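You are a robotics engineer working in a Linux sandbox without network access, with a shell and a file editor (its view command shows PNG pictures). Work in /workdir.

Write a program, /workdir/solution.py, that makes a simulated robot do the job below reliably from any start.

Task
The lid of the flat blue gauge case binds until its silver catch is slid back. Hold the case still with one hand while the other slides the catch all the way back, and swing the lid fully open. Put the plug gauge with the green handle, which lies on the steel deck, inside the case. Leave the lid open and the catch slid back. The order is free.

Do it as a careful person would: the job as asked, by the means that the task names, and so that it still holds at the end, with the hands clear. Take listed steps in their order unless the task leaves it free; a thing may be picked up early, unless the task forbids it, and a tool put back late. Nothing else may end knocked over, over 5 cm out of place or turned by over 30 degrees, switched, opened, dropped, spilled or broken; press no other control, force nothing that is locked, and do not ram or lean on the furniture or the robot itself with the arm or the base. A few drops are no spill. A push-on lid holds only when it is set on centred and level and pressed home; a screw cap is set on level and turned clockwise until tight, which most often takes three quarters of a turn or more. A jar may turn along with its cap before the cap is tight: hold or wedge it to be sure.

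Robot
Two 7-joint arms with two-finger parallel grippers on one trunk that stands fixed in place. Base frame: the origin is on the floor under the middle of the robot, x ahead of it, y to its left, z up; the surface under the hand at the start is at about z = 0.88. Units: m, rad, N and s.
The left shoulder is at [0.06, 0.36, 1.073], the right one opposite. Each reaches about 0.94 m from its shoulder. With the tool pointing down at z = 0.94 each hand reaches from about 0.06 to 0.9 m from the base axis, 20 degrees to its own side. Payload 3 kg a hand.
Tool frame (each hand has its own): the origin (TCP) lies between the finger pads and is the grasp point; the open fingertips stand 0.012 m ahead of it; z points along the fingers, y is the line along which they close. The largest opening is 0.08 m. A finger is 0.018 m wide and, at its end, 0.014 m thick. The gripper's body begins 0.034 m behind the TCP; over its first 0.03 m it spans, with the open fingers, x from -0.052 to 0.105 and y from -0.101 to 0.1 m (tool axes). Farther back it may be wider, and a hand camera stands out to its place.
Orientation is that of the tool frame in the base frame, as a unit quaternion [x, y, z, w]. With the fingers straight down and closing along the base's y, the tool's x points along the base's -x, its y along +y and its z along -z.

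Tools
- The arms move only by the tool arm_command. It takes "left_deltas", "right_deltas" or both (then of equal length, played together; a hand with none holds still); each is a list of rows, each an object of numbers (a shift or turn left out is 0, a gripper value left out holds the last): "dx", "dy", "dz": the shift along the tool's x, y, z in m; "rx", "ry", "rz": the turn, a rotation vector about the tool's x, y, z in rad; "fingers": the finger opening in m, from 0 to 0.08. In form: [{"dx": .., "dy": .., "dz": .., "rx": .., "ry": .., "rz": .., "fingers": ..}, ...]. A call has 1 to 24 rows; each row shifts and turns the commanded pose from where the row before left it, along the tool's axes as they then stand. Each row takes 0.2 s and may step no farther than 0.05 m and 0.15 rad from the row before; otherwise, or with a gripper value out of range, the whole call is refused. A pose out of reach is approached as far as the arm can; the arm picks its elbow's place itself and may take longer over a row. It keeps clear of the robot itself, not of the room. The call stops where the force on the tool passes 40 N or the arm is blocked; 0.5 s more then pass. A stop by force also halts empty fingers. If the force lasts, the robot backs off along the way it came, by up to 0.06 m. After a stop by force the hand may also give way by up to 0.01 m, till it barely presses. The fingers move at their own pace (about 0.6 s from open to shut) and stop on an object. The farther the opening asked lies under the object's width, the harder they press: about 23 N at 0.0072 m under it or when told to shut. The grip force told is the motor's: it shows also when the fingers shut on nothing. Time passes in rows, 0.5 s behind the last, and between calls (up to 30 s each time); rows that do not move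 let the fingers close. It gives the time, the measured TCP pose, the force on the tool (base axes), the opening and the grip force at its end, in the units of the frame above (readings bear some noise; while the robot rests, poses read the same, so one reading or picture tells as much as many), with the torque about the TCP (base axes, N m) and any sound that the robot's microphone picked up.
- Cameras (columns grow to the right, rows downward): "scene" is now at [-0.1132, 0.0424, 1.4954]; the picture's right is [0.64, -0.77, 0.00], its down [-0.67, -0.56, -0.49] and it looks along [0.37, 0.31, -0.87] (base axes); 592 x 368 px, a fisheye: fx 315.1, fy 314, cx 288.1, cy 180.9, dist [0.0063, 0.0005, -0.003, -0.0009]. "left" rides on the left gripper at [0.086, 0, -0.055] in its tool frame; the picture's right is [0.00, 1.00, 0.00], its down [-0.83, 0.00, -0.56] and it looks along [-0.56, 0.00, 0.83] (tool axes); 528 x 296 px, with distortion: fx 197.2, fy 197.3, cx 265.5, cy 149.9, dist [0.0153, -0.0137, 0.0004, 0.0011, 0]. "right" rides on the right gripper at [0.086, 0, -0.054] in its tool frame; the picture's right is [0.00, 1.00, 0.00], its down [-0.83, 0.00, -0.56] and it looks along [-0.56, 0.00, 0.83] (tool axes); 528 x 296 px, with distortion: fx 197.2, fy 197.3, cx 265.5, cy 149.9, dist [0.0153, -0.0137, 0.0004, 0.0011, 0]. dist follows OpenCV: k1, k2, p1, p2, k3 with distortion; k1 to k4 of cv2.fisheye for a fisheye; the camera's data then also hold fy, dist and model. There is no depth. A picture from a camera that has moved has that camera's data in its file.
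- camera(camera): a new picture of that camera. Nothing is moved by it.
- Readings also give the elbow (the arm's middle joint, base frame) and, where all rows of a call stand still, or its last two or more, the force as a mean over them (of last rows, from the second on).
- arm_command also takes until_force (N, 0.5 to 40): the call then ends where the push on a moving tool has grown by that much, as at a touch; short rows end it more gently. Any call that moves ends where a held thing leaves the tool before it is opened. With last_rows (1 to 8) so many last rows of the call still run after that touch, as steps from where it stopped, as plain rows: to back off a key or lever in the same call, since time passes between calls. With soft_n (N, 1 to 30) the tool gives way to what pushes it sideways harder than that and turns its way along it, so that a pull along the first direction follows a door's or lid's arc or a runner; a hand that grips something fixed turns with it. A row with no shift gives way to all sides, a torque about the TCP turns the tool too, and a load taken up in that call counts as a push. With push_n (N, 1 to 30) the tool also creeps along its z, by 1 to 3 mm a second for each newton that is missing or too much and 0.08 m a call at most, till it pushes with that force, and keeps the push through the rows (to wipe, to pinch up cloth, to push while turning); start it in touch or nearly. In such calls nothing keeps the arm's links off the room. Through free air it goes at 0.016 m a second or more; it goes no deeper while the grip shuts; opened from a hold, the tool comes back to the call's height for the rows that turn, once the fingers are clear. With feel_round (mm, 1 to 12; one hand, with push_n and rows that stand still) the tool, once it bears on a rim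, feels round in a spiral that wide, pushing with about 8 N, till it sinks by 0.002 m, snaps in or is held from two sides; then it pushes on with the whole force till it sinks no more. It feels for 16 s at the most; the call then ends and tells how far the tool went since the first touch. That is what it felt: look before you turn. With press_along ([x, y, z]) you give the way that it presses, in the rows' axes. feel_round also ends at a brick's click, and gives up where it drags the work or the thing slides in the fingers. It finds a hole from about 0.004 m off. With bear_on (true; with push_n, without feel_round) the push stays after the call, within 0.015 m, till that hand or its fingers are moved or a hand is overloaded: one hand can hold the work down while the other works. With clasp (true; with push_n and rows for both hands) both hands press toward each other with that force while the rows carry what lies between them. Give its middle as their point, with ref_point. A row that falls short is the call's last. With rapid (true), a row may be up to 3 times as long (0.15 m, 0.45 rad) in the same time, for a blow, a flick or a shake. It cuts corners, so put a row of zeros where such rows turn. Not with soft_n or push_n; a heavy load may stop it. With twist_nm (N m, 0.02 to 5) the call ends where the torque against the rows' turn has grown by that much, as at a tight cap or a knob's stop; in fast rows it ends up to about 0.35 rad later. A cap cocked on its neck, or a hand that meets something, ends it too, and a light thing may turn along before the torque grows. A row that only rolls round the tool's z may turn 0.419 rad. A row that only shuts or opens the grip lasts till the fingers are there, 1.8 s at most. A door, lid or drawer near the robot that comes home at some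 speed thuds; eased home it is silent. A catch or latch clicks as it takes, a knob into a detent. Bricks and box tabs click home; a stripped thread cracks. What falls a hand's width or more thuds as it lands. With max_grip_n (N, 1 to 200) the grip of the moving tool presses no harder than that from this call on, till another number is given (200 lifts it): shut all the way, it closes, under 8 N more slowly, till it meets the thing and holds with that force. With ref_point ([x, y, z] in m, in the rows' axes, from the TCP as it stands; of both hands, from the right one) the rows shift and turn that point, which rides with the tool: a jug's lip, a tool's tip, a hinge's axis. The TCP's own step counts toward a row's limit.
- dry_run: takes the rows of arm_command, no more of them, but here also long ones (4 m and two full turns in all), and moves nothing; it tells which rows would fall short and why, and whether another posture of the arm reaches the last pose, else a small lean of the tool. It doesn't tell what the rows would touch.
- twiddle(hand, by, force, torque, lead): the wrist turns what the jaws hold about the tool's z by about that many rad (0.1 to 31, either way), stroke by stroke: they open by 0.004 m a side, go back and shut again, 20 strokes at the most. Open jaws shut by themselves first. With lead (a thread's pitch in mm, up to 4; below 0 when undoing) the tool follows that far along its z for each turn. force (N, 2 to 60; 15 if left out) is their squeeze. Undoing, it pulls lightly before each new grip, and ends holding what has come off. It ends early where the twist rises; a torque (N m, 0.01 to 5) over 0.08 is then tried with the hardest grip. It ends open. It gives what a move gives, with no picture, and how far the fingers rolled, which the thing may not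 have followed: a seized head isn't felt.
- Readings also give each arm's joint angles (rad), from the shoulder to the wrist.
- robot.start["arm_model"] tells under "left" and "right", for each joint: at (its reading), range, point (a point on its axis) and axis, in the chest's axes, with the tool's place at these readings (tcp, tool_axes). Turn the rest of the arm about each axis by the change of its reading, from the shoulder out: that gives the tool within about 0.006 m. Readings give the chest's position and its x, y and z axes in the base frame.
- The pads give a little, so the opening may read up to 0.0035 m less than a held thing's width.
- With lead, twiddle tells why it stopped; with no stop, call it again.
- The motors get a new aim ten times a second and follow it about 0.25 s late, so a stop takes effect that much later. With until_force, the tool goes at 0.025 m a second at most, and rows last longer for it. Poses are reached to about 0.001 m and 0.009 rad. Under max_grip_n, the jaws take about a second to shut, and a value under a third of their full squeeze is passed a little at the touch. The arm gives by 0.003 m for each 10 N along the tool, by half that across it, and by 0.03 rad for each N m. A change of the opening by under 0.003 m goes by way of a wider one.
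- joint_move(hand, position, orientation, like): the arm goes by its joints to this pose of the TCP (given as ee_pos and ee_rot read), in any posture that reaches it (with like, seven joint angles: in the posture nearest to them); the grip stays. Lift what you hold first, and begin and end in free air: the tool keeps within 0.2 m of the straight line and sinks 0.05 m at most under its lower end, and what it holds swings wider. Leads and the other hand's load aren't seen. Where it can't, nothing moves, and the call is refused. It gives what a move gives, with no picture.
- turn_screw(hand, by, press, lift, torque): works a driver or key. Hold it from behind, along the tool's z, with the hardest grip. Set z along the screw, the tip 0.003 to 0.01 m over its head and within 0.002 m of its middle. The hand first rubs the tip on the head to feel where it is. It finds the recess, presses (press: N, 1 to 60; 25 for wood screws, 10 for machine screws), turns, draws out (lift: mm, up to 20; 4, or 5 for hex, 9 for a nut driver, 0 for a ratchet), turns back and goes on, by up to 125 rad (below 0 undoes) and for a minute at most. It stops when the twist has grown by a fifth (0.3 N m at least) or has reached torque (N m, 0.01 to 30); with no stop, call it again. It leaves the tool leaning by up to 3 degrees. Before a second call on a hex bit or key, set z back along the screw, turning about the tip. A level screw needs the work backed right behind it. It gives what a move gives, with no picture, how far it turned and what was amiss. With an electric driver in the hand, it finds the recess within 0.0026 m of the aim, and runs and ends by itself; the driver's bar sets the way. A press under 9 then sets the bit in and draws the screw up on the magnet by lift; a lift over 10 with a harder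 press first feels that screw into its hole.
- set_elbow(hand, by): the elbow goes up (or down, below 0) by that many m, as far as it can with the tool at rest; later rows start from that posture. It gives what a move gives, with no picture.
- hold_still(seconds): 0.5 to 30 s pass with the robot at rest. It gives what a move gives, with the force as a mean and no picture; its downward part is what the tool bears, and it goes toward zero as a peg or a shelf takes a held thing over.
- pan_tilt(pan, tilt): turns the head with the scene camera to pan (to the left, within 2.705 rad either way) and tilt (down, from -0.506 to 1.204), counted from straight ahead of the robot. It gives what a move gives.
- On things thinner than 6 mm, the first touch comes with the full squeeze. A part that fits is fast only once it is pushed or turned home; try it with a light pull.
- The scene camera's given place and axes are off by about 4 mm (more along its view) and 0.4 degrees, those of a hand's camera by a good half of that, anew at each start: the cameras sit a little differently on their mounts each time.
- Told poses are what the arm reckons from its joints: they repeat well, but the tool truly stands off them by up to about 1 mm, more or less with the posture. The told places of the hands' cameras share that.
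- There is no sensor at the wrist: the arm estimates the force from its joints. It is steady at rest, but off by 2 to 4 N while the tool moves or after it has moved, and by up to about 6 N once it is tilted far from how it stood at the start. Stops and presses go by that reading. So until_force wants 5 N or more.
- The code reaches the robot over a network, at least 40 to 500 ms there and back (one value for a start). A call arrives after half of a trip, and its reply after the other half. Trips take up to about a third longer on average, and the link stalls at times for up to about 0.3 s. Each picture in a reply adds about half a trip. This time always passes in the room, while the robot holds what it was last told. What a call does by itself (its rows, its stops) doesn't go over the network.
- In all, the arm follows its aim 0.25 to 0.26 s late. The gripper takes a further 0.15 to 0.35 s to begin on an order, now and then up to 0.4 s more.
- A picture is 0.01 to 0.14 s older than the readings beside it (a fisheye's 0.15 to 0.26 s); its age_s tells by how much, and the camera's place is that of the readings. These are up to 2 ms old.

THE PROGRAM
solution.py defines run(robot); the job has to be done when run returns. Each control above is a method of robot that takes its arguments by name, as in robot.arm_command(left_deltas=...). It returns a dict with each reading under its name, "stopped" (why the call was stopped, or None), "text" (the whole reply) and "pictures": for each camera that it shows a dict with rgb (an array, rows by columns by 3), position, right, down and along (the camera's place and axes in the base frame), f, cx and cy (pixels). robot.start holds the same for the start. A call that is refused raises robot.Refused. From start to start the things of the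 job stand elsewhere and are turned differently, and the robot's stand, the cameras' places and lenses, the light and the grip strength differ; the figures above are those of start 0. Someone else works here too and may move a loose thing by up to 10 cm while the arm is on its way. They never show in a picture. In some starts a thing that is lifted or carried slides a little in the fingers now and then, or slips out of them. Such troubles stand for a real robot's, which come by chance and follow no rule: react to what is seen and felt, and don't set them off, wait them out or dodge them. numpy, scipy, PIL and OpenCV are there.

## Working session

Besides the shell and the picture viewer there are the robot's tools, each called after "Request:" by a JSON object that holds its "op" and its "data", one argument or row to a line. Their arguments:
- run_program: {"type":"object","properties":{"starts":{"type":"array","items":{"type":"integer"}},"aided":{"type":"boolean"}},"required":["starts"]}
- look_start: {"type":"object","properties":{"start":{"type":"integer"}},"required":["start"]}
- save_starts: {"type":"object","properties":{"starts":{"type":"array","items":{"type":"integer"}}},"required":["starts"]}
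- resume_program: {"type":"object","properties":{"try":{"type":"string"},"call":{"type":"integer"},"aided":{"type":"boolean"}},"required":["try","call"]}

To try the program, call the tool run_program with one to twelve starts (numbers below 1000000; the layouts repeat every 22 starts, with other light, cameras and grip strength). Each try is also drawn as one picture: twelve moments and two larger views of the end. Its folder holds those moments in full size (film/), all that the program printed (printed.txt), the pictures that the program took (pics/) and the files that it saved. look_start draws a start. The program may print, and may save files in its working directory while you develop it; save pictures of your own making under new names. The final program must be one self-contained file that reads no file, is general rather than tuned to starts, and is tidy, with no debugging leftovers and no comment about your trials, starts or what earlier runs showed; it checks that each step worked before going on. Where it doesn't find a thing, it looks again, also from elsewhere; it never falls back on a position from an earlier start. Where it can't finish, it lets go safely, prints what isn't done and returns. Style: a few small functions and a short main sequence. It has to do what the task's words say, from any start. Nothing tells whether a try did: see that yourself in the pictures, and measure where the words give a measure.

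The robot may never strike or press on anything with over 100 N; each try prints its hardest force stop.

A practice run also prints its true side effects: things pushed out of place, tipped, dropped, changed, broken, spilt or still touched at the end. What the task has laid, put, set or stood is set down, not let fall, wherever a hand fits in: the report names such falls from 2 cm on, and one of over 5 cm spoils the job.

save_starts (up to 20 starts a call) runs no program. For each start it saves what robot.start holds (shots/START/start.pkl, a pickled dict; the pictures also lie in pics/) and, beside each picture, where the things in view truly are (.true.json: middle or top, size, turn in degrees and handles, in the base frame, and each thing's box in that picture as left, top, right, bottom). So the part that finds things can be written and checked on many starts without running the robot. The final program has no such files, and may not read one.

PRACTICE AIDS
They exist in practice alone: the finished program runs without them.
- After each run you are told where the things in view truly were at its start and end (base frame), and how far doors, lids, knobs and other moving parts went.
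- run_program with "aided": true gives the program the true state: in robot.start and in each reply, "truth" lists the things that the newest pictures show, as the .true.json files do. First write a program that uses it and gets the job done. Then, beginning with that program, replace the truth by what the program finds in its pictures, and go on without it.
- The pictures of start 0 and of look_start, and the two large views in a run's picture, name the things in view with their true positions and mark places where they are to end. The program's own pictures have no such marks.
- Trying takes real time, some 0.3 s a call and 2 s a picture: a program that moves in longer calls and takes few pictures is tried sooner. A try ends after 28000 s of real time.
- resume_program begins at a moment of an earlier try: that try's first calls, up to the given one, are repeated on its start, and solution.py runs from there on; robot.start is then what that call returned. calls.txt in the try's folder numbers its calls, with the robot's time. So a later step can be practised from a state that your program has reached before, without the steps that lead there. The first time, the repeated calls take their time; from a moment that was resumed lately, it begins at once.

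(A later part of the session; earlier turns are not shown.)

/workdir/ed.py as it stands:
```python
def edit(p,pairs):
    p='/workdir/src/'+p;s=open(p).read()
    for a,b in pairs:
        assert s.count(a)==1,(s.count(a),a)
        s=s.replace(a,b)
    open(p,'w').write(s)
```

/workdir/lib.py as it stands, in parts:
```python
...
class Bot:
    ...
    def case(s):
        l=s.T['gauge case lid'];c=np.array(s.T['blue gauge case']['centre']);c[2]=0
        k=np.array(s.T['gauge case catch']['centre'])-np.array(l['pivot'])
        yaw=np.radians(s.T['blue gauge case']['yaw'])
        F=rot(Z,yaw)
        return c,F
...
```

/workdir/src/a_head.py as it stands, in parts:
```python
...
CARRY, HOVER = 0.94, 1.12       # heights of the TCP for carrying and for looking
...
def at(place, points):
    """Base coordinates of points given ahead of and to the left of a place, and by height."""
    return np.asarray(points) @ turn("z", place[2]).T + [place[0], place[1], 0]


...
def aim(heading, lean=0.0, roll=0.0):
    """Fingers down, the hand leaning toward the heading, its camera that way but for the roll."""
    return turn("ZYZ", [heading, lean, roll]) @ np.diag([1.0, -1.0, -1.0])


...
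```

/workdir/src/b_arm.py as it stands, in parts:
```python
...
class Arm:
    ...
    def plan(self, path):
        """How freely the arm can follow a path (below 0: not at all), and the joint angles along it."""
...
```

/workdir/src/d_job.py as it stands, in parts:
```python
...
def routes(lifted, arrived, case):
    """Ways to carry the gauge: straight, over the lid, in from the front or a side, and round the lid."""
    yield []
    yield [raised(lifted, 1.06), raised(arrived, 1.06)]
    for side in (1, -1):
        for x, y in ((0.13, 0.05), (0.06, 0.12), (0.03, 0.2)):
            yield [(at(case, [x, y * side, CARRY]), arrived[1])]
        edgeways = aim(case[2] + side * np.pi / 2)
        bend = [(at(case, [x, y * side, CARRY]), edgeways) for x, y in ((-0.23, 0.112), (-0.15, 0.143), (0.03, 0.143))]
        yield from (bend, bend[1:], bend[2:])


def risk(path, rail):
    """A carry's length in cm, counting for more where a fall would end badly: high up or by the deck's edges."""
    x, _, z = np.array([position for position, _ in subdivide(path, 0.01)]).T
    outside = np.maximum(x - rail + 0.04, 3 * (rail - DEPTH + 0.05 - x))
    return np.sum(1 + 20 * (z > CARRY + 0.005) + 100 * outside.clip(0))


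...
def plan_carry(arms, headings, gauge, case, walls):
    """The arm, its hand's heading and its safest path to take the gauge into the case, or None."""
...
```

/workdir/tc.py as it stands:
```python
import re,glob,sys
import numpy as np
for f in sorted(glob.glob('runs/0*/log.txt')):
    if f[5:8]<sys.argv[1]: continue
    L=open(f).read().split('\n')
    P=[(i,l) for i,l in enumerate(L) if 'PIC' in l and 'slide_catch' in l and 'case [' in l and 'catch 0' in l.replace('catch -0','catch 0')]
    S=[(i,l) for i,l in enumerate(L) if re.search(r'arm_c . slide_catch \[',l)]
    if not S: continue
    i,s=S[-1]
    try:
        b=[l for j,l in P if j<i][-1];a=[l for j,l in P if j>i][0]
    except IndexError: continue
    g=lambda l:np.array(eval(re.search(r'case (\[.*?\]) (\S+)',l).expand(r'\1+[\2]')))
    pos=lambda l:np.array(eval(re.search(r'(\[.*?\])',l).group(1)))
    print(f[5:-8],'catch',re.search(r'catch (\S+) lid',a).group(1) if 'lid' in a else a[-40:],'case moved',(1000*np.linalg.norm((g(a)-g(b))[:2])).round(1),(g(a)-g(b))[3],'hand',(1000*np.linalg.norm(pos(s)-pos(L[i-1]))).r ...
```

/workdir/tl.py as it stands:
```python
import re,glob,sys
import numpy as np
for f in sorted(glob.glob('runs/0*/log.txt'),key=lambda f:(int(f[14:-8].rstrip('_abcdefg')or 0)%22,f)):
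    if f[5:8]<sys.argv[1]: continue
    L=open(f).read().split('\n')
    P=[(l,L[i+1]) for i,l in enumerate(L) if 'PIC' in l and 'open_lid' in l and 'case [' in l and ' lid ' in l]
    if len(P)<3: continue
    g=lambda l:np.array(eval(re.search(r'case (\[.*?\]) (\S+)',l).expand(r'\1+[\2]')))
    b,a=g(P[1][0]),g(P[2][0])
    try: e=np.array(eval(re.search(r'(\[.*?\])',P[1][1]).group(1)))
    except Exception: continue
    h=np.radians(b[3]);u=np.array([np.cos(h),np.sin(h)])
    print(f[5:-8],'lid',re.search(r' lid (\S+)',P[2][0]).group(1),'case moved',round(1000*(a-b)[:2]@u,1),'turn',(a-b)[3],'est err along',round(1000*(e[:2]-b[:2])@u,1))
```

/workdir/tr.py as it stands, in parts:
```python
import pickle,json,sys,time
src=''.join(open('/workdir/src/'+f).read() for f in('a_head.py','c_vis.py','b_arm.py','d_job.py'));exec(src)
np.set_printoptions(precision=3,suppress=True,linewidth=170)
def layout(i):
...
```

Request:
{"op": "run_program", "data": {
  "starts": [0,2,3,9,15,17,18,4,6,7,10,11],
  "aided": true
}}

```text
start 0: the program ran to its end; ended at 255 s after 116 calls; force stops 0; side effects: none; picture: runs/024_start0/film.png
truly, at the start (base frame, m): blue gauge case middle [0.465, 0.109, 0.894], turned -106.0 degrees; gauge case catch middle [0.446, 0.042, 0.905], slid to 0.0 (shut 0.0, open 0.022); gauge case lid middle [0.465, 0.107, 0.913], turned to -0.0 degrees (shut 0.0, open 105.0); green plug gauge middle [0.534, 0.398, 0.887], turned 35.0 degrees; belt emergency stop middle [0.455, 0.69, 0.961], slid to 0.0 (shut 0.0, open 0.008); belt speed dial middle [0.545, 0.69, 0.946], turned to 0.0 degrees (shut -90.0, open 90.0); empty graphite tray middle [0.768, -0.17, 0.883], turned -180.0 degrees; right lane switch middle [0.545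, 0.785, 0.943], turned to 0.0 degrees (shut -45.0, open 45.0)
truly, at the end (base frame, m): blue gauge case middle [0.468, 0.116, 0.894], turned -106.0 degrees; gauge case catch middle [0.427, 0.055, 0.905], slid to 0.022 (shut 0.0, open 0.022); gauge case lid middle [0.492, 0.199, 0.971], turned to 105.0 degrees (shut 0.0, open 105.0); green plug gauge middle [0.511, 0.119, 0.89], turned -165.0 degrees; belt emergency stop middle [0.455, 0.69, 0.961], slid to 0.0 (shut 0.0, open 0.008); belt speed dial middle [0.545, 0.69, 0.946], turned to 0.0 degrees (shut -90.0, open 90.0); right lane switch middle [0.545, 0.785, 0.943], turned to 0.0 degrees (shut -45.0, open 45.0)
truly, parts that move: gauge case catch slides from 0 (shut) to 22 (open) mm: 0 at the start, 0 to 22 on the way, 22 at the end; gauge case lid turns from 0 (shut) to 105 (open) degrees: -0 at the start, -0 to 105 on the way, 105 at the end; belt emergency stop slides from 0 (shut) to 8 (open) mm: 0 at the start, 0 to 0 on the way, 0 at the end; belt speed dial turns from -90 (shut) to 90 (open) degrees: 0 at the start, 0 to 0 on the way, 0 at the end; right lane switch turns from -45 (shut) to 45 (open) degrees: 0 at the start, 0 to 0 on the way, 0 at the end
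57 120.6 arm_c l stow_gauge/carry_gauge/move [0.591, 0.3137, 0.9398] F [-1.3, 1.3, -0.2] w 0.0 17.6 STOP stopped in row 14 (left hand): the held thing left the tool; the commanded pose is now the
stow_gauge: the left hand did not get to where it was sent
stow_gauge: the gauge has moved
88 189.2 arm_c l stow_gauge/carry_gauge/move [0.4004, 0.3136, 0.9403] F [-1.6, 1.6, 1.8] w 0.0 17.4 STOP stopped in row 11 (left hand): the held thing left the tool; the commanded pose is now the
stow_gauge: the left hand did not get to where it was sent
Done.

start 2: the program ran to its end; ended at 153 s after 84 calls; force stops 0; side effects: none; picture: runs/024_start2/film.png
truly, at the start (base frame, m): blue gauge case middle [0.495, -0.184, 0.894], turned -165.0 degrees; gauge case catch middle [0.427, -0.202, 0.905], slid to 0.0 (shut 0.0, open 0.022); gauge case lid middle [0.494, -0.185, 0.913], turned to -0.0 degrees (shut 0.0, open 105.0); green plug gauge middle [0.609, 0.236, 0.887], turned 11.0 degrees
truly, at the end (base frame, m): blue gauge case middle [0.503, -0.18, 0.894], turned -167.0 degrees; gauge case catch middle [0.43, -0.174, 0.905], slid to 0.022 (shut 0.0, open 0.022); gauge case lid middle [0.588, -0.162, 0.971], turned to 105.0 degrees (shut 0.0, open 105.0); green plug gauge middle [0.502, -0.139, 0.89], turned 139.0 degrees; belt emergency stop middle [0.505, 0.64, 0.961], slid to 0.0 (shut 0.0, open 0.008); belt speed dial middle [0.595, 0.64, 0.946], turned to 0.0 degrees (shut -90.0, open 90.0); right lane switch middle [0.595, 0.735, 0.943], turned to 0.0 degrees (shut -45.0, open 45.0)
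truly, parts that move: gauge case catch slides from 0 (shut) to 22 (open) mm: 0 at the start, 0 to 22 on the way, 22 at the end; gauge case lid turns from 0 (shut) to 105 (open) degrees: -0 at the start, -0 to 105 on the way, 105 at the end; belt emergency stop slides from 0 (shut) to 8 (open) mm: 0 at the start, 0 to 0 on the way, 0 at the end; belt speed dial turns from -90 (shut) to 90 (open) degrees: 0 at the start, 0 to 0 on the way, 0 at the end; right lane switch turns from -45 (shut) to 45 (open) degrees: 0 at the start, 0 to 0 on the way, 0 at the end
57 103.0 arm_c l stow_gauge/carry_gauge/move [0.4883, 0.0273, 0.9405] F [-2.6, 0.4, 0.6] w 0.0 28.5 STOP stopped in row 17 (left hand): the held thing left the tool; the commanded pose is now the
stow_gauge: the left hand did not get to where it was sent
Done.

start 3: the program ran to its end; ended at 170 s after 93 calls; force stops 0; side effects: none; picture: runs/024_start3/film.png
truly, at the start (base frame, m): blue gauge case middle [0.46, -0.063, 0.894], turned 101.0 degrees; gauge case catch middle [0.447, 0.006, 0.905], slid to 0.0 (shut 0.0, open 0.022); gauge case lid middle [0.459, -0.062, 0.913], turned to -0.0 degrees (shut 0.0, open 105.0); green plug gauge middle [0.484, 0.082, 0.887], turned 125.0 degrees; empty graphite tray middle [0.718, -0.22, 0.883], turned -180.0 degrees; pressed iron ring middle [0.91, 0.08, 0.888], turned -140.0 degrees
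truly, at the end (base frame, m): blue gauge case middle [0.467, -0.07, 0.894], turned 98.0 degrees; gauge case catch middle [0.479, 0.003, 0.905], slid to 0.022 (shut 0.0, open 0.022); gauge case lid middle [0.478, -0.156, 0.971], turned to 105.0 degrees (shut 0.0, open 105.0); green plug gauge middle [0.429, -0.085, 0.89], turned 38.0 degrees; belt emergency stop middle [0.405, 0.64, 0.961], slid to 0.0 (shut 0.0, open 0.008); belt speed dial middle [0.495, 0.64, 0.946], turned to 0.0 degrees (shut -90.0, open 90.0); right lane switch middle [0.495, 0.735, 0.943], turned to 0.0 degrees (shut -45.0, open 45.0); left lane switch middle [0.495, 0.815, 0.943], turned to 0.0 degrees (shut -45.0, open 45.0)
truly, parts that move: gauge case catch slides from 0 (shut) to 22 (open) mm: 0 at the start, 0 to 22 on the way, 22 at the end; gauge case lid turns from 0 (shut) to 105 (open) degrees: -0 at the start, -0 to 105 on the way, 105 at the end; belt emergency stop slides from 0 (shut) to 8 (open) mm: 0 at the start, 0 to 0 on the way, 0 at the end; belt speed dial turns from -90 (shut) to 90 (open) degrees: 0 at the start, 0 to 0 on the way, 0 at the end; right lane switch turns from -45 (shut) to 45 (open) degrees: 0 at the start, 0 to 0 on the way, 0 at the end; left lane switch turns from -45 (shut) to 45 (open) degrees: 0 at the start, 0 to 0 on the way, 0 at the end
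stow_gauge: the gauge has moved
#   plan_pull ('left', [0.63, -0.78, 0.0], [0.464, 0.044, 0.908], [-0.045, 0.078, 0.0]) 0.0s
stow_gauge: the gauge lay in a tight spot
Done.

start 9: the program ran to its end; ended at 138 s after 67 calls; force stops 0; side effects: none; picture: runs/024_start9/film.png
truly, at the start (base frame, m): blue gauge case middle [0.46, -0.189, 0.894], turned 114.0 degrees; gauge case catch middle [0.431, -0.125, 0.905], slid to 0.0 (shut 0.0, open 0.022); gauge case lid middle [0.458, -0.188, 0.913], turned to -0.0 degrees (shut 0.0, open 105.0); green plug gauge middle [0.424, 0.15, 0.887], turned 166.0 degrees
truly, at the end (base frame, m): blue gauge case middle [0.465, -0.197, 0.894], turned 114.0 degrees; gauge case catch middle [0.457, -0.125, 0.905], slid to 0.022 (shut 0.0, open 0.022); gauge case lid middle [0.499, -0.276, 0.972], turned to 104.4 degrees (shut 0.0, open 105.0); green plug gauge middle [0.504, -0.182, 0.89], turned -5.0 degrees; belt emergency stop middle [0.455, 0.69, 0.961], slid to 0.0 (shut 0.0, open 0.008); belt speed dial middle [0.545, 0.69, 0.946], turned to 0.0 degrees (shut -90.0, open 90.0); right lane switch middle [0.545, 0.785, 0.943], turned to 0.0 degrees (shut -45.0, open 45.0)
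truly, parts that move: gauge case catch slides from 0 (shut) to 22 (open) mm: 0 at the start, 0 to 22 on the way, 22 at the end; gauge case lid turns from 0 (shut) to 105 (open) degrees: -0 at the start, -0 to 104.4 on the way, 104.4 at the end; belt emergency stop slides from 0 (shut) to 8 (open) mm: 0 at the start, 0 to 0 on the way, 0 at the end; belt speed dial turns from -90 (shut) to 90 (open) degrees: 0 at the start, 0 to 0 on the way, 0 at the end; right lane switch turns from -45 (shut) to 45 (open) degrees: 0 at the start, 0 to 0 on the way, 0 at the end
Done.

start 15: the program ran to its end; ended at 127 s after 68 calls; force stops 0; side effects: none; picture: runs/024_start15/film.png
truly, at the start (base frame, m): blue gauge case middle [0.515, -0.317, 0.894], turned -154.0 degrees; gauge case catch middle [0.452, -0.348, 0.905], slid to 0.0 (shut 0.0, open 0.022); gauge case lid middle [0.514, -0.319, 0.913], turned to -0.0 degrees (shut 0.0, open 105.0); green plug gauge middle [0.5, 0.216, 0.887], turned -62.0 degrees; empty graphite tray middle [0.768, -0.22, 0.883], turned -180.0 degrees
truly, at the end (base frame, m): blue gauge case middle [0.521, -0.313, 0.894], turned -156.0 degrees; gauge case catch middle [0.449, -0.321, 0.905], slid to 0.022 (shut 0.0, open 0.022); gauge case lid middle [0.601, -0.278, 0.971], turned to 105.0 degrees (shut 0.0, open 105.0); green plug gauge middle [0.519, -0.269, 0.89], turned -97.0 degrees; belt emergency stop middle [0.455, 0.64, 0.961], slid to 0.0 (shut 0.0, open 0.008); belt speed dial middle [0.545, 0.64, 0.946], turned to 0.0 degrees (shut -90.0, open 90.0); right lane switch middle [0.545, 0.735, 0.943], turned to 0.0 degrees (shut -45.0, open 45.0); red plug gauge middle [0.496, -0.324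, 0.89], turned -156.0 degrees; left lane switch middle [0.545, 0.815, 0.943], turned to 0.0 degrees (shut -45.0, open 45.0)
truly, parts that move: gauge case catch slides from 0 (shut) to 22 (open) mm: 0 at the start, 0 to 22 on the way, 22 at the end; gauge case lid turns from 0 (shut) to 105 (open) degrees: -0 at the start, -0 to 105 on the way, 105 at the end; belt emergency stop slides from 0 (shut) to 8 (open) mm: 0 at the start, 0 to 0 on the way, 0 at the end; belt speed dial turns from -90 (shut) to 90 (open) degrees: 0 at the start, 0 to 0 on the way, 0 at the end; right lane switch turns from -45 (shut) to 45 (open) degrees: 0 at the start, 0 to 0 on the way, 0 at the end; left lane switch turns from -45 (shut) to 45 (open) degrees: 0 at the start, 0 to 0 on the way, 0 at the end
Done.

start 17: the program ran to its end; ended at 250 s after 132 calls; force stops 0; side effects: none; picture: runs/024_start17/film.png
truly, at the start (base frame, m): blue gauge case middle [0.455, -0.123, 0.894], turned -158.0 degrees; gauge case catch middle [0.39, -0.149, 0.905], slid to 0.0 (shut 0.0, open 0.022); gauge case lid middle [0.454, -0.125, 0.913], turned to -0.0 degrees (shut 0.0, open 105.0); green plug gauge middle [0.49, 0.192, 0.887], turned 44.0 degrees; empty graphite tray middle [0.768, -0.22, 0.883], turned -180.0 degrees
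truly, at the end (base frame, m): blue gauge case middle [0.465, -0.121, 0.894], turned -159.0 degrees; gauge case catch middle [0.392, -0.126, 0.905], slid to 0.022 (shut 0.0, open 0.022); gauge case lid middle [0.546, -0.091, 0.971], turned to 105.0 degrees (shut 0.0, open 105.0); green plug gauge middle [0.465, -0.078, 0.89], turned -100.0 degrees; belt emergency stop middle [0.455, 0.64, 0.961], slid to 0.0 (shut 0.0, open 0.008); belt speed dial middle [0.545, 0.64, 0.946], turned to 0.0 degrees (shut -90.0, open 90.0); right lane switch middle [0.545, 0.735, 0.943], turned to 0.0 degrees (shut -45.0, open 45.0); left lane switch middle [0.545, 0.815, 0.943], turned to 0.0 degrees (shut -45.0, open 45.0)
truly, parts that move: gauge case catch slides from 0 (shut) to 22 (open) mm: 0 at the start, 0 to 22 on the way, 22 at the end; gauge case lid turns from 0 (shut) to 105 (open) degrees: -0 at the start, -0 to 105 on the way, 105 at the end; belt emergency stop slides from 0 (shut) to 8 (open) mm: 0 at the start, 0 to 0 on the way, 0 at the end; belt speed dial turns from -90 (shut) to 90 (open) degrees: 0 at the start, 0 to 0 on the way, 0 at the end; right lane switch turns from -45 (shut) to 45 (open) degrees: 0 at the start, 0 to 0 on the way, 0 at the end; left lane switch turns from -45 (shut) to 45 (open) degrees: 0 at the start, 0 to 0 on the way, 0 at the end
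stow_gauge: the gauge has moved
70 125.3 arm_c l stow_gauge/carry_gauge/move [0.4187, 0.0498, 0.9402] F [-0.2, 1.2, -0.1] w 0.0 30.6 STOP stopped in row 9 (left hand): the held thing left the tool; the commanded pose is now the 
stow_gauge: the left hand did not get to where it was sent
88 158.3 arm_c l stow_gauge/carry_gauge/move [0.4617, -0.0662, 0.9396] F [-0.5, -0.8, 0.1] w 0.0 31.3 STOP stopped in row 12 (left hand): the held thing left the tool; the commanded pose is now the
stow_gauge: the left hand did not get to where it was sent
#   plan_pull ('left', [-0.58, 0.81, 0.0], [0.436, -0.024, 0.908], [0.0, 0.09, 0.0]) 0.0s
stow_gauge: the gauge lay in a tight spot
Done.

start 18: the program ran to its end; ended at 110 s after 66 calls; force stops 0; side effects: none; picture: runs/024_start18/film.png
truly, at the start (base frame, m): blue gauge case middle [0.451, -0.104, 0.894], turned 83.0 degrees; gauge case catch middle [0.46, -0.035, 0.905], slid to 0.0 (shut 0.0, open 0.022); gauge case lid middle [0.45, -0.103, 0.913], turned to -0.0 degrees (shut 0.0, open 105.0); green plug gauge middle [0.49, 0.044, 0.887], turned 54.0 degrees; empty graphite tray middle [0.718, -0.17, 0.883], turned -180.0 degrees
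truly, at the end (base frame, m): blue gauge case middle [0.454, -0.111, 0.894], turned 82.0 degrees; gauge case catch middle [0.485, -0.044, 0.905], slid to 0.0216 (shut 0.0, open 0.022); gauge case lid middle [0.442, -0.196, 0.971], turned to 104.6 degrees (shut 0.0, open 105.0); green plug gauge middle [0.407, -0.112, 0.89], turned 24.0 degrees; belt emergency stop middle [0.405, 0.69, 0.961], slid to 0.0 (shut 0.0, open 0.008); belt speed dial middle [0.495, 0.69, 0.946], turned to 0.0 degrees (shut -90.0, open 90.0); right lane switch middle [0.495, 0.785, 0.943], turned to 0.0 degrees (shut -45.0, open 45.0); left lane switch middle [0.495, 0.865, 0.943], turned to 0.0 degrees (shut -45.0, open 45.0)
truly, parts that move: gauge case catch slides from 0 (shut) to 22 (open) mm: 0 at the start, 0 to 22 on the way, 21.6 at the end; gauge case lid turns from 0 (shut) to 105 (open) degrees: -0 at the start, -0 to 104.6 on the way, 104.6 at the end; belt emergency stop slides from 0 (shut) to 8 (open) mm: 0 at the start, 0 to 0 on the way, 0 at the end; belt speed dial turns from -90 (shut) to 90 (open) degrees: 0 at the start, 0 to 0 on the way, 0 at the end; right lane switch turns from -45 (shut) to 45 (open) degrees: 0 at the start, 0 to 0 on the way, 0 at the end; left lane switch turns from -45 (shut) to 45 (open) degrees: 0 at the start, 0 to 0 on the way, 0 at the end
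Done.

start 4: the program ran to its end; ended at 144 s after 80 calls; force stops 0; side effects: none; picture: runs/024_start4/film.png
truly, at the start (base frame, m): blue gauge case middle [0.547, -0.09, 0.894], turned 143.0 degrees; gauge case catch middle [0.491, -0.048, 0.905], slid to 0.0 (shut 0.0, open 0.022); gauge case lid middle [0.546, -0.09, 0.913], turned to -0.0 degrees (shut 0.0, open 105.0); green plug gauge middle [0.62, 0.336, 0.887], turned -2.0 degrees; belt speed dial middle [0.595, 0.64, 0.946], turned to 0.0 degrees (shut -90.0, open 90.0); belt emergency stop middle [0.505, 0.64, 0.961], slid to 0.0 (shut 0.0, open 0.008)
truly, at the end (base frame, m): blue gauge case middle [0.558, -0.097, 0.894], turned 143.0 degrees; gauge case catch middle [0.515, -0.038, 0.905], slid to 0.022 (shut 0.0, open 0.022); gauge case lid middle [0.626, -0.15, 0.971], turned to 105.0 degrees (shut 0.0, open 105.0); green plug gauge middle [0.584, -0.07, 0.89], turned 22.0 degrees; belt emergency stop middle [0.505, 0.64, 0.961], slid to 0.0 (shut 0.0, open 0.008); belt speed dial middle [0.595, 0.64, 0.946], turned to 0.0 degrees (shut -90.0, open 90.0); right lane switch middle [0.595, 0.735, 0.943], turned to 0.0 degrees (shut -45.0, open 45.0)
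truly, parts that move: gauge case catch slides from 0 (shut) to 22 (open) mm: 0 at the start, 0 to 22 on the way, 22 at the end; gauge case lid turns from 0 (shut) to 105 (open) degrees: -0 at the start, -0 to 105 on the way, 105 at the end; belt speed dial turns from -90 (shut) to 90 (open) degrees: 0 at the start, 0 to 0 on the way, 0 at the end; belt emergency stop slides from 0 (shut) to 8 (open) mm: 0 at the start, 0 to 0 on the way, 0 at the end; right lane switch turns from -45 (shut) to 45 (open) degrees: 0 at the start, 0 to 0 on the way, 0 at the end; left lane switch turns from -45 (shut) to 45 (open) degrees: 0 at the start, 0 to 0 on the way, 0 at the end
stow_gauge: the gauge has moved
Done.

start 6: the program ran to its end; ended at 115 s after 66 calls; force stops 0; side effects: none; picture: runs/024_start6/film.png
truly, at the start (base frame, m): blue gauge case middle [0.543, -0.186, 0.894], turned 121.0 degrees; gauge case catch middle [0.508, -0.126, 0.905], slid to 0.0 (shut 0.0, open 0.022); gauge case lid middle [0.542, -0.185, 0.913], turned to -0.0 degrees (shut 0.0, open 105.0); green plug gauge middle [0.534, 0.1, 0.887], turned -69.0 degrees; empty graphite tray middle [0.818, -0.12, 0.883], turned -180.0 degrees
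truly, at the end (base frame, m): blue gauge case middle [0.551, -0.193, 0.894], turned 120.0 degrees; gauge case catch middle [0.535, -0.122, 0.905], slid to 0.022 (shut 0.0, open 0.022); gauge case lid middle [0.594, -0.269, 0.971], turned to 105.0 degrees (shut 0.0, open 105.0); green plug gauge middle [0.591, -0.18, 0.89], turned -1.0 degrees; belt emergency stop middle [0.505, 0.74, 0.961], slid to 0.0 (shut 0.0, open 0.008); belt speed dial middle [0.595, 0.74, 0.946], turned to 0.0 degrees (shut -90.0, open 90.0)
truly, parts that move: gauge case catch slides from 0 (shut) to 22 (open) mm: 0 at the start, 0 to 22 on the way, 22 at the end; gauge case lid turns from 0 (shut) to 105 (open) degrees: -0 at the start, -0 to 105 on the way, 105 at the end; belt emergency stop slides from 0 (shut) to 8 (open) mm: 0 at the start, 0 to 0 on the way, 0 at the end; belt speed dial turns from -90 (shut) to 90 (open) degrees: 0 at the start, 0 to 0 on the way, 0 at the end
Done.

start 7: the program ran to its end; ended at 197 s after 105 calls; force stops 0; side effects: none; picture: runs/024_start7/film.png
truly, at the start (base frame, m): blue gauge case middle [0.595, -0.098, 0.894], turned -179.0 degrees; gauge case catch middle [0.525, -0.099, 0.905], slid to 0.0 (shut 0.0, open 0.022); gauge case lid middle [0.594, -0.099, 0.913], turned to -0.0 degrees (shut 0.0, open 105.0); green plug gauge middle [0.633, 0.187, 0.887], turned 151.0 degrees
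truly, at the end (base frame, m): blue gauge case middle [0.606, -0.097, 0.894], turned 180.0 degrees; gauge case catch middle [0.536, -0.075, 0.905], slid to 0.022 (shut 0.0, open 0.022); gauge case lid middle [0.692, -0.098, 0.971], turned to 104.8 degrees (shut 0.0, open 105.0); green plug gauge middle [0.614, -0.056, 0.89], turned 59.0 degrees; belt emergency stop middle [0.505, 0.69, 0.961], slid to 0.0 (shut 0.0, open 0.008); belt speed dial middle [0.595, 0.69, 0.946], turned to 0.0 degrees (shut -90.0, open 90.0); right lane switch middle [0.595, 0.785, 0.943], turned to 0.0 degrees (shut -45.0, open 45.0)
truly, parts that move: gauge case catch slides from 0 (shut) to 22 (open) mm: 0 at the start, 0 to 22 on the way, 22 at the end; gauge case lid turns from 0 (shut) to 105 (open) degrees: -0 at the start, -0 to 104.8 on the way, 104.8 at the end; belt emergency stop slides from 0 (shut) to 8 (open) mm: 0 at the start, 0 to 0 on the way, 0 at the end; belt speed dial turns from -90 (shut) to 90 (open) degrees: 0 at the start, 0 to 0 on the way, 0 at the end; right lane switch turns from -45 (shut) to 45 (open) degrees: 0 at the start, 0 to 0 on the way, 0 at the end
57 96.1 arm_c l stow_gauge/carry_gauge/move [0.6225, 0.0537, 0.9391] F [0.1, 1.3, -0.6] w 0.0 32.0 STOP stopped in row 12 (left hand): the held thing left the tool; the commanded pose is now the
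stow_gauge: the left hand did not get to where it was sent
#   plan_pull ('left', [0.77, -0.64, 0.0], [0.662, 0.112, 0.908], [-0.09, 0.0, 0.0]) 0.0s
stow_gauge: the gauge lay in a tight spot
Done.

start 10: the program ran to its end; ended at 162 s after 79 calls; force stops 0; side effects: none; picture: runs/024_start10/film.png
truly, at the start (base frame, m): blue gauge case middle [0.475, -0.029, 0.894], turned 35.0 degrees; gauge case catch middle [0.532, 0.012, 0.905], slid to 0.0 (shut 0.0, open 0.022); gauge case lid middle [0.475, -0.027, 0.913], turned to -0.0 degrees (shut 0.0, open 105.0); green plug gauge middle [0.517, 0.187, 0.887], turned 77.0 degrees; empty graphite tray middle [0.718, -0.12, 0.883], turned -180.0 degrees; pressed iron ring middle [0.91, 0.18, 0.888], turned -140.0 degrees
truly, at the end (base frame, m): blue gauge case middle [0.473, -0.034, 0.894], turned 33.0 degrees; gauge case catch middle [0.543, -0.014, 0.905], slid to 0.022 (shut 0.0, open 0.022); gauge case lid middle [0.4, -0.081, 0.971], turned to 105.0 degrees (shut 0.0, open 105.0); green plug gauge middle [0.441, -0.001, 0.89], turned -26.0 degrees; belt emergency stop middle [0.405, 0.74, 0.961], slid to 0.0 (shut 0.0, open 0.008); belt speed dial middle [0.495, 0.74, 0.946], turned to 0.0 degrees (shut -90.0, open 90.0); right lane switch middle [0.495, 0.835, 0.943], turned to 0.0 degrees (shut -45.0, open 45.0)
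truly, parts that move: gauge case catch slides from 0 (shut) to 22 (open) mm: 0 at the start, 0 to 22 on the way, 22 at the end; gauge case lid turns from 0 (shut) to 105 (open) degrees: -0 at the start, -0 to 105 on the way, 105 at the end; belt emergency stop slides from 0 (shut) to 8 (open) mm: 0 at the start, 0 to 0 on the way, 0 at the end; belt speed dial turns from -90 (shut) to 90 (open) degrees: 0 at the start, 0 to 0 on the way, 0 at the end; right lane switch turns from -45 (shut) to 45 (open) degrees: 0 at the start, 0 to 0 on the way, 0 at the end
stow_gauge: the gauge has moved
Done.

start 11: the program ran to its end; ended at 115 s after 66 calls; force stops 0; side effects: none; picture: runs/024_start11/film.png
truly, at the start (base frame, m): blue gauge case middle [0.518, -0.03, 0.894], turned 108.0 degrees; gauge case catch middle [0.496, 0.036, 0.905], slid to 0.0 (shut 0.0, open 0.022); gauge case lid middle [0.517, -0.029, 0.913], turned to -0.0 degrees (shut 0.0, open 105.0); green plug gauge middle [0.47, 0.226, 0.887], turned -13.0 degrees; empty graphite tray middle [0.818, -0.12, 0.883], turned -180.0 degrees
truly, at the end (base frame, m): blue gauge case middle [0.523, -0.033, 0.894], turned 107.0 degrees; gauge case catch middle [0.524, 0.04, 0.905], slid to 0.022 (shut 0.0, open 0.022); gauge case lid middle [0.548, -0.116, 0.971], turned to 105.0 degrees (shut 0.0, open 105.0); green plug gauge middle [0.492, -0.054, 0.89], turned 44.0 degrees; belt emergency stop middle [0.505, 0.74, 0.961], slid to 0.0 (shut 0.0, open 0.008); belt speed dial middle [0.595, 0.74, 0.946], turned to 0.0 degrees (shut -90.0, open 90.0)
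truly, parts that move: gauge case catch slides from 0 (shut) to 22 (open) mm: 0 at the start, 0 to 22 on the way, 22 at the end; gauge case lid turns from 0 (shut) to 105 (open) degrees: -0 at the start, -0 to 105 on the way, 105 at the end; belt emergency stop slides from 0 (shut) to 8 (open) mm: 0 at the start, 0 to 0 on the way, 0 at the end; belt speed dial turns from -90 (shut) to 90 (open) degrees: 0 at the start, 0 to 0 on the way, 0 at the end
Done.
```

```bash
cd /workdir && python3 tc.py 024; python3 tl.py 024; sed -n '/stow_gauge/,$p' runs/024_start0/log.txt | grep -v "clear_hands\|find_rail\|find_panel" | cut -c1-220
```

```text
024_start0 catch 0.022 case moved 0.0 0.0 hand 34.0 F [2.0, 2.7, 1.4] w 0.0249 0.9 STOP stopped in row 21 (right hand): the for
024_start10 catch 0.022 case moved 5.1 -2.0 hand 38.6 F [-2.6, 5.2, 2.2] w 0.0254 2.5 
024_start11 catch 0.022 case moved 3.6 -1.0 hand 38.4 F [-6.4, -2.5, -0.3] w 0.0254 3.3 
024_start15 catch 0.022 case moved 2.2 -3.0 hand 33.6 F [0.3, -0.5, 1.1] w 0.0252 0.0 STOP stopped in row 21 (right hand): the fo
024_start17 catch 0.022 case moved 1.0 0.0 hand 31.3 F [2.7, -1.9, 0.0] w 0.0254 0.8 STOP stopped in row 19 (right hand): the fo
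024_start18 catch 0.0216 case moved 2.2 -1.0 hand 35.6 F [-6.4, 2.8, 1.8] w 0.0266 2.8 
024_start2 catch 0.022 case moved 2.2 -3.0 hand 38.6 F [-1.8, -8.2, 0.4] w 0.026 3.0 
024_start3 catch 0.022 case moved 5.7 -3.0 hand 38.5 F [-5.4, 1.4, 0.1] w 0.0262 3.2 
024_start4 catch 0.022 case moved 3.0 -1.0 hand 35.0 F [-2.7, 0.7, 0.2] w 0.0253 0.0 STOP stopped in row 21 (left hand): the for
024_start6 catch 0.022 case moved 3.0 -1.0 hand 36.3 F [-7.6, -3.1, 1.1] w 0.0258 3.6 
024_start7 catch 0.022 case moved 2.0 358.0 hand 37.5 F [-2.8, -5.3, -0.4] w 0.0258 2.4 
024_start9 catch 0.022 case moved 2.0 -1.0 hand 37.0 F [-7.7, 0.0, 0.8] w 0.0258 2.7 
024_start0 lid 105.0 case moved -6.3 turn 0.0 est err along 0.2
024_start2 lid 105.0 case moved -8.4 turn 1.0 est err along -1.8
024_start3 lid 105.0 case moved -9.1 turn 0.0 est err along -2.6
024_start4 lid 105.0 case moved -9.4 turn 0.0 est err along -1.2
024_start6 lid 105.0 case moved -8.1 turn 0.0 est err along -1.2
024_start7 lid 104.8 case moved -9.0 turn 1.0 est err along -0.5
024_start9 lid 104.4 case moved -7.6 turn 1.0 est err along -0.6
024_start10 lid 104.9 case moved -7.2 turn 0.0 est err along -1.5
024_start11 lid 104.9 case moved -5.4 turn 0.0 est err along 0.5
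024_start15 lid 105.0 case moved -7.6 turn 1.0 est err along -1.0
024_start17 lid 105.0 case moved -8.5 turn 0.0 est err along -1.5
024_start18 lid 104.6 case moved -7.1 turn 0.0 est err along -0.2
46 97.5 joint l stow_gauge/carry_gauge/grasp_gauge/look_down/begin [0.4687, 0.0646, 1.1228] F [-0.1, 2.1, 1.1] w 0.0697 0.0 
47 PIC 11 left stow_gauge/carry_gauge/grasp_gauge/look_down case [0.468, 0.116, 0.894] -106.0 0 catch 0.022 lid 105.0 green [0.534, 0.398, 0.887] 125.0 0
#   fit_case ([0.4702, 0.1199, -105.6, 105.0], 0.94) 0.2s
49 103.5 arm_c l stow_gauge/carry_gauge/grasp_gauge/grip [0.3404, 0.5501, 1.22] F [-1.8, 1.1, 1.1] w 0.0297 0.0 
50 106.3 joint l stow_gauge/carry_gauge/grasp_gauge/begin [0.5319, 0.4005, 1.1203] F [-1.5, 0.6, 0.6] w 0.0297 0.1 
51 PIC 12 left stow_gauge/carry_gauge/grasp_gauge case [0.468, 0.116, 0.894] -106.0 0 catch 0.022 lid 105.0 green [0.534, 0.398, 0.887] 125.0 0
#   find_gauge [0.5347, 0.402, 126.7] 0.1s
#   plan_carry ('left', 126, [[0.535, 0.402, 0.94], [0.648, 0.226, 0.94], [0.6, 0.053, 0.94], [0.511, 0.119, 0.94]]) 0.7s
52 109.9 arm_c l stow_gauge/carry_gauge/grasp_gauge/move [0.5347, 0.4017, 0.9394] F [-0.6, 0.3, 1.6] w 0.0297 0.1 
53 PIC 13 left stow_gauge/carry_gauge/grasp_gauge case [0.468, 0.116, 0.894] -106.0 0 catch 0.022 lid 105.0 green [0.534, 0.398, 0.887] 125.0 0
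#   find_gauge [0.5371, 0.3983, 125.7] 0.1s
#   plan_carry ('left', 126, [[0.537, 0.398, 0.94], [0.648, 0.226, 0.94], [0.6, 0.053, 0.94], [0.511, 0.119, 0.94]]) 0.7s
54 112.7 arm_c l stow_gauge/carry_gauge/grasp_gauge/move [0.5371, 0.3982, 0.9203] F [-1.1, 1.3, 0.4] w 0.0297 0.1 
55 115.4 arm_c l stow_gauge/carry_gauge/grasp_gauge/ease [0.5367, 0.3992, 0.894] F [-1.6, 2.0, 1.9] w 0.0297 0.1 
56 117.1 arm_c l stow_gauge/carry_gauge/grasp_gauge/grip [0.537, 0.3985, 0.8938] F [-2.0, 1.3, 1.8] w 0.0123 22.9 
57 120.6 arm_c l stow_gauge/carry_gauge/move [0.591, 0.3137, 0.9398] F [-1.3, 1.3, -0.2] w 0.0 17.6 STOP stopped in row 14 (left hand): the held thing left the tool; the commanded pose is now the
58 122.3 arm_c l stow_gauge/carry_gauge/grip [0.5913, 0.3142, 0.9403] F [0.0, 0.0, 0.5] w 0.0199 0.1 
stow_gauge: the left hand did not get to where it was sent
62 130.6 pan_t r survey/views [0.34, -0.5501, 1.22] F [0.8, 0.5, 0.9] w 0.0398 0.0 
63 PIC 14 scene survey/views case [0.468, 0.116, 0.894] -106.0 0 catch 0.022 lid 105.0 green [0.506, 0.357, 0.886] 208.0 90
#   find_case [0.4687, 0.1177, -104.1, 105.0] 1.1s
#   find_gauge [0.5048, 0.3601, 88.7] 0.1s
#   plan_carry ('left', 89, [[0.505, 0.36, 0.94], [0.367, 0.298, 0.94], [0.323, 0.124, 0.94], [0.51, 0.118, 0.94]]) 1.7s
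64 137.6 joint l stow_gauge/carry_gauge/grasp_gauge/look_down/begin [0.4683, 0.0639, 1.1227] F [-0.3, 0.8, 2.0] w 0.0199 0.1 
65 PIC 15 left stow_gauge/carry_gauge/grasp_gauge/look_down case [0.468, 0.116, 0.894] -106.0 0 catch 0.022 lid 105.0 green [0.506, 0.357, 0.886] 208.0 90
#   fit_case ([0.4699, 0.1199, -105.7, 105.0], 0.94) 0.1s
67 143.3 arm_c l stow_gauge/carry_gauge/grasp_gauge/grip [0.3399, 0.5501, 1.2196] F [-0.9, 0.4, 0.3] w 0.03 0.1 
68 146.8 joint l stow_gauge/carry_gauge/grasp_gauge/begin [0.5047, 0.3599, 1.1198] F [-0.3, 1.5, 0.3] w 0.03 0.0 
69 PIC 16 left stow_gauge/carry_gauge/grasp_gauge case [0.468, 0.116, 0.894] -106.0 0 catch 0.022 lid 105.0 green [0.506, 0.357, 0.886] 208.0 90
#   find_gauge [0.5081, 0.3598, 90.8] 0.1s
#   plan_carry ('left', 89, [[0.508, 0.36, 0.94], [0.373, 0.303, 0.94], [0.324, 0.13, 0.94], [0.511, 0.119, 0.94]]) 1.2s
70 150.9 arm_c l stow_gauge/carry_gauge/grasp_gauge/move [0.5088, 0.3593, 0.9409] F [-0.5, 0.2, 1.4] w 0.03 0.1 
71 PIC 17 left stow_gauge/carry_gauge/grasp_gauge case [0.468, 0.116, 0.894] -106.0 0 catch 0.022 lid 105.0 green [0.44, 0.33, 0.886] 181.0 90
#   find_gauge [0.4431, 0.3299, 90.8] 0.1s
stow_gauge: the gauge has moved
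75 159.3 pan_t r survey/views [0.3402, -0.55, 1.2201] F [-0.8, 1.5, 1.5] w 0.0398 0.0 
76 PIC 18 scene survey/views case [0.468, 0.116, 0.894] -106.0 0 catch 0.022 lid 105.0 green [0.44, 0.33, 0.886] 181.0 90
#   find_case [0.4687, 0.1179, -104.1, 105.0] 1.1s
#   find_gauge [0.4391, 0.3326, 90.7] 0.1s
#   plan_carry ('left', 91, [[0.439, 0.333, 0.94], [0.367, 0.298, 0.94], [0.323, 0.124, 0.94], [0.51, 0.118, 0.94]]) 1.3s
77 166.0 joint l stow_gauge/carry_gauge/grasp_gauge/look_down/begin [0.4687, 0.0638, 1.1231] F [-0.3, 2.3, 0.5] w 0.03 0.0 
78 PIC 19 left stow_gauge/carry_gauge/grasp_gauge/look_down case [0.468, 0.116, 0.894] -106.0 0 catch 0.022 lid 105.0 green [0.44, 0.33, 0.886] 181.0 90
#   fit_case ([0.47, 0.1199, -105.6, 105.0], 0.94) 0.1s
80 171.4 arm_c l stow_gauge/carry_gauge/grasp_gauge/grip [0.3396, 0.5496, 1.2199] F [-0.7, 0.4, 0.5] w 0.03 0.0 
81 174.9 joint l stow_gauge/carry_gauge/grasp_gauge/begin [0.4392, 0.3323, 1.1195] F [-1.0, 0.3, 1.3] w 0.03 0.0 
82 PIC 20 left stow_gauge/carry_gauge/grasp_gauge case [0.468, 0.116, 0.894] -106.0 0 catch 0.022 lid 105.0 green [0.44, 0.33, 0.886] 181.0 90
#   find_gauge [0.4422, 0.3321, 92.0] 0.1s
#   plan_carry ('left', 91, [[0.442, 0.332, 0.94], [0.373, 0.303, 0.94], [0.324, 0.129, 0.94], [0.511, 0.119, 0.94]]) 1.1s
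83 178.8 arm_c l stow_gauge/carry_gauge/grasp_gauge/move [0.4416, 0.3319, 0.9413] F [-0.7, 0.7, 0.8] w 0.03 0.1 
84 PIC 21 left stow_gauge/carry_gauge/grasp_gauge case [0.468, 0.116, 0.894] -106.0 0 catch 0.022 lid 105.0 green [0.44, 0.33, 0.886] 181.0 90
#   find_gauge [0.4422, 0.331, 91.8] 0.1s
#   plan_carry ('left', 91, [[0.442, 0.331, 0.94], [0.373, 0.303, 0.94], [0.324, 0.129, 0.94], [0.511, 0.119, 0.94]]) 1.0s
85 181.6 arm_c l stow_gauge/carry_gauge/grasp_gauge/move [0.4423, 0.3304, 0.9196] F [-0.4, 1.3, 0.0] w 0.03 0.1 
86 184.5 arm_c l stow_gauge/carry_gauge/grasp_gauge/ease [0.4427, 0.3324, 0.8937] F [-1.4, 0.7, 1.3] w 0.03 0.1 
87 186.2 arm_c l stow_gauge/carry_gauge/grasp_gauge/grip [0.4427, 0.3324, 0.8938] F [-0.7, 0.5, 1.9] w 0.0137 22.9 
88 189.2 arm_c l stow_gauge/carry_gauge/move [0.4004, 0.3136, 0.9403] F [-1.6, 1.6, 1.8] w 0.0 17.4 STOP stopped in row 11 (left hand): the held thing left the tool; the commanded pose is now the
89 190.7 arm_c l stow_gauge/carry_gauge/grip [0.4007, 0.3141, 0.9398] F [-0.9, 1.4, 0.8] w 0.0199 0.0 
stow_gauge: the left hand did not get to where it was sent
93 197.4 pan_t r survey/views [0.3402, -0.5501, 1.22] F [1.0, -0.7, 0.5] w 0.0398 0.0 
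94 PIC 22 scene survey/views case [0.468, 0.116, 0.894] -106.0 0 catch 0.022 lid 105.0 green [0.44, 0.326, 0.886] 102.0 30
#   find_case [0.469, 0.1182, -104.3, 105.0] 1.1s
#   find_gauge [0.438, 0.3277, 102.5] 0.1s
#   plan_carry ('left', 103, [[0.438, 0.328, 0.94], [0.367, 0.299, 0.94], [0.323, 0.124, 0.94], [0.51, 0.118, 0.94]]) 1.2s
95 203.7 joint l stow_gauge/carry_gauge/grasp_gauge/look_down/begin [0.4686, 0.0642, 1.1234] F [-0.4, 2.4, 1.8] w 0.0199 0.1 
96 PIC 23 left stow_gauge/carry_gauge/grasp_gauge/look_down case [0.468, 0.116, 0.894] -106.0 0 catch 0.022 lid 105.0 green [0.44, 0.326, 0.886] 102.0 30
#   fit_case ([0.4701, 0.12, -105.6, 105.0], 0.94) 0.1s
98 209.2 arm_c l stow_gauge/carry_gauge/grasp_gauge/grip [0.3395, 0.5499, 1.2198] F [-0.7, 0.6, 0.7] w 0.03 0.0 
99 212.3 joint l stow_gauge/carry_gauge/grasp_gauge/begin [0.438, 0.3278, 1.1199] F [-1.5, 0.5, 0.4] w 0.03 0.0 
100 PIC 24 left stow_gauge/carry_gauge/grasp_gauge case [0.468, 0.116, 0.894] -106.0 0 catch 0.022 lid 105.0 green [0.44, 0.326, 0.886] 102.0 30
#   find_gauge [0.4418, 0.3287, 102.3] 0.1s
#   plan_carry ('left', 103, [[0.442, 0.329, 0.94], [0.373, 0.303, 0.94], [0.324, 0.13, 0.94], [0.511, 0.119, 0.94]]) 0.8s
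101 215.9 arm_c l stow_gauge/carry_gauge/grasp_gauge/move [0.4417, 0.3284, 0.9399] F [-0.2, 1.9, 0.6] w 0.03 0.0 
102 PIC 25 left stow_gauge/carry_gauge/grasp_gauge case [0.468, 0.116, 0.894] -106.0 0 catch 0.022 lid 105.0 green [0.44, 0.326, 0.886] 102.0 30
#   find_gauge [0.442, 0.3277, 102.7] 0.1s
#   plan_carry ('left', 103, [[0.442, 0.328, 0.94], [0.373, 0.303, 0.94], [0.324, 0.13, 0.94], [0.511, 0.119, 0.94]]) 0.9s
103 218.9 arm_c l stow_gauge/carry_gauge/grasp_gauge/move [0.4421, 0.3279, 0.9195] F [-1.3, 1.1, 0.5] w 0.03 0.0 
104 221.5 arm_c l stow_gauge/carry_gauge/grasp_gauge/ease [0.4423, 0.3279, 0.8952] F [-1.2, 0.5, 0.3] w 0.03 0.0 
105 223.3 arm_c l stow_gauge/carry_gauge/grasp_gauge/grip [0.4425, 0.328, 0.8952] F [-0.6, 1.3, 0.5] w 0.0137 22.9 
106 229.0 arm_c l stow_gauge/carry_gauge/move [0.371, 0.1271, 0.9392] F [-0.6, 0.7, 0.3] w 0.0137 23.3 
107 232.3 arm_c l stow_gauge/carry_gauge/move [0.5114, 0.1188, 0.9392] F [-0.5, 1.0, 0.3] w 0.0137 23.3 
108 233.7 arm_c l stow_gauge/carry_gauge/move [0.5108, 0.1188, 0.9286] F [-1.9, 0.3, 1.2] w 0.0137 22.7 
109 236.8 arm_c l stow_gauge/carry_gauge/ease [0.5115, 0.1188, 0.8996] F [-0.4, -0.6, 6.6] w 0.0137 23.4 
110 239.1 arm_c l stow_gauge/carry_gauge/grip [0.5115, 0.1189, 0.8997] F [-0.1, 0.6, 0.1] w 0.0196 0.0 
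114 250.1 joint l stow_gauge/inspect/look_down/begin [0.4574, 0.1189, 1.1236] F [-1.1, 0.6, 0.4] w 0.0196 0.1 
115 PIC 26 left stow_gauge/inspect/look_down case [0.468, 0.116, 0.894] -106.0 0 catch 0.022 lid 105.0 green [0.511, 0.119, 0.89] -75.0 30
#   find_gauge [0.514, 0.118, -74.3] 0.1s
#   fit_case ([0.4697, 0.1152, -105.5, 105.0], 0.91) 0.1s
Done.
```

View /workdir/runs/024_start0/film.png

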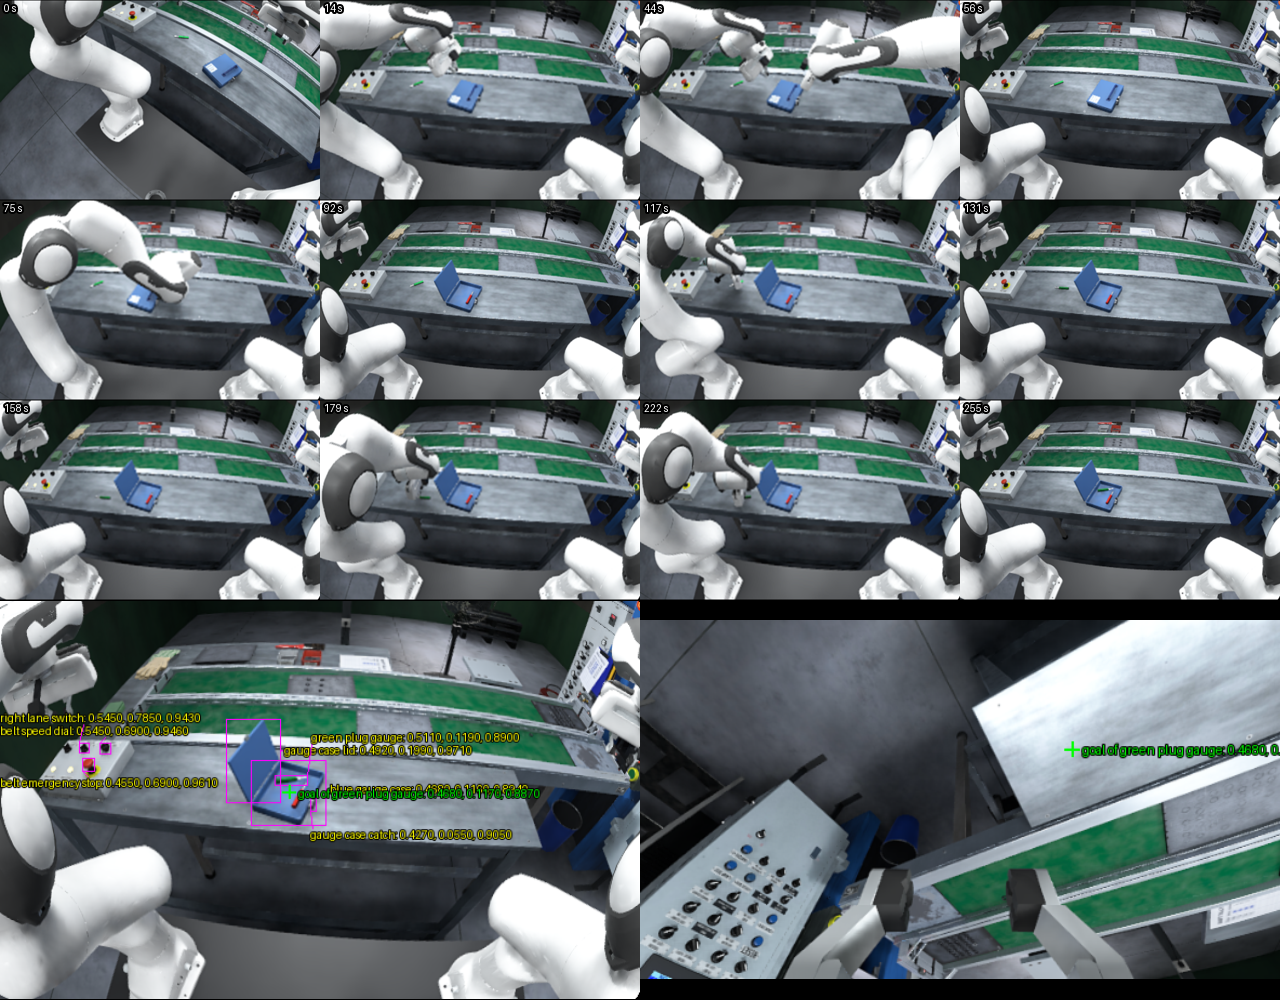

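```bash
cd /workdir && cat > e3.py <<'EOF'
from ed import edit
edit('d_job.py',[
('''        edgeways = aim(case[2] + side * np.pi / 2)
        bend = [(at(case, [x, y * side, CARRY]), edgeways) for x, y in ((-0.23, 0.112), (-0.15, 0.143), (0.03, 0.143))]
        yield from (bend, bend[1:], bend[2:])
''','''        bend = [(at(case, [x, y * side, CARRY]), aim(case[2] + side * np.pi / 2))
                for x, y in ((-0.26, 0.0), (-0.23, 0.112), (-0.15, 0.143), (0.03, 0.143))]
        yield from (bend[start:] for start in range(4))
'''),
])
EOF
python3 e3.py; cat > tr5.py <<'EOF'
from tr import *
arms,c,g,w=layout(0);c=np.r_[0.468,0.116,np.radians(-106),0]
for x,y,a in((0.508,0.36,90),(0.442,0.331,91),(0.442,0.329,103),(0.442,0.329,20),(0.5,0.33,160),(0.55,0.33,60),(0.4,0.3,130),(0.4,0.25,70)):
    g=np.r_[x,y,np.radians(a)];g[:2]=at(g,[-0.0125,0,0])[:2];t=time.time()
    p=plan_carry(arms,g[2]+np.array([0,np.pi]),g,c,w)
    print(x,y,a,None if p is None else (p[0].side,round(risk(p[2][1:],w[0])),round(float(p[0].plan(p[2])[0]),2),[x.round(2).tolist() for x,_ in p[2][3:-2]]),round(time.time()-t,1))
EOF
python3 tr5.py
```

```text
0.508 0.36 90 ('left', 480, 0.1, [[0.37, 0.3, 0.94], [0.32, 0.13, 0.94]]) 3.5
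0.442 0.331 91 ('left', 180, 0.02, [[0.54, 0.37, 0.94], [0.64, 0.31, 0.94], [0.65, 0.22, 0.94], [0.6, 0.05, 0.94]]) 1.3
0.442 0.329 103 ('left', 181, 0.02, [[0.54, 0.37, 0.94], [0.64, 0.31, 0.94], [0.65, 0.22, 0.94], [0.6, 0.05, 0.94]]) 1.3
0.442 0.329 20 None 1.2
0.5 0.33 160 None 1.2
0.55 0.33 60 ('left', 496, 0.09, [[0.42, 0.37, 0.94], [0.37, 0.3, 0.94], [0.32, 0.13, 0.94]]) 2.4
0.4 0.3 130 None 1.2
0.4 0.25 70 None 1.1
```

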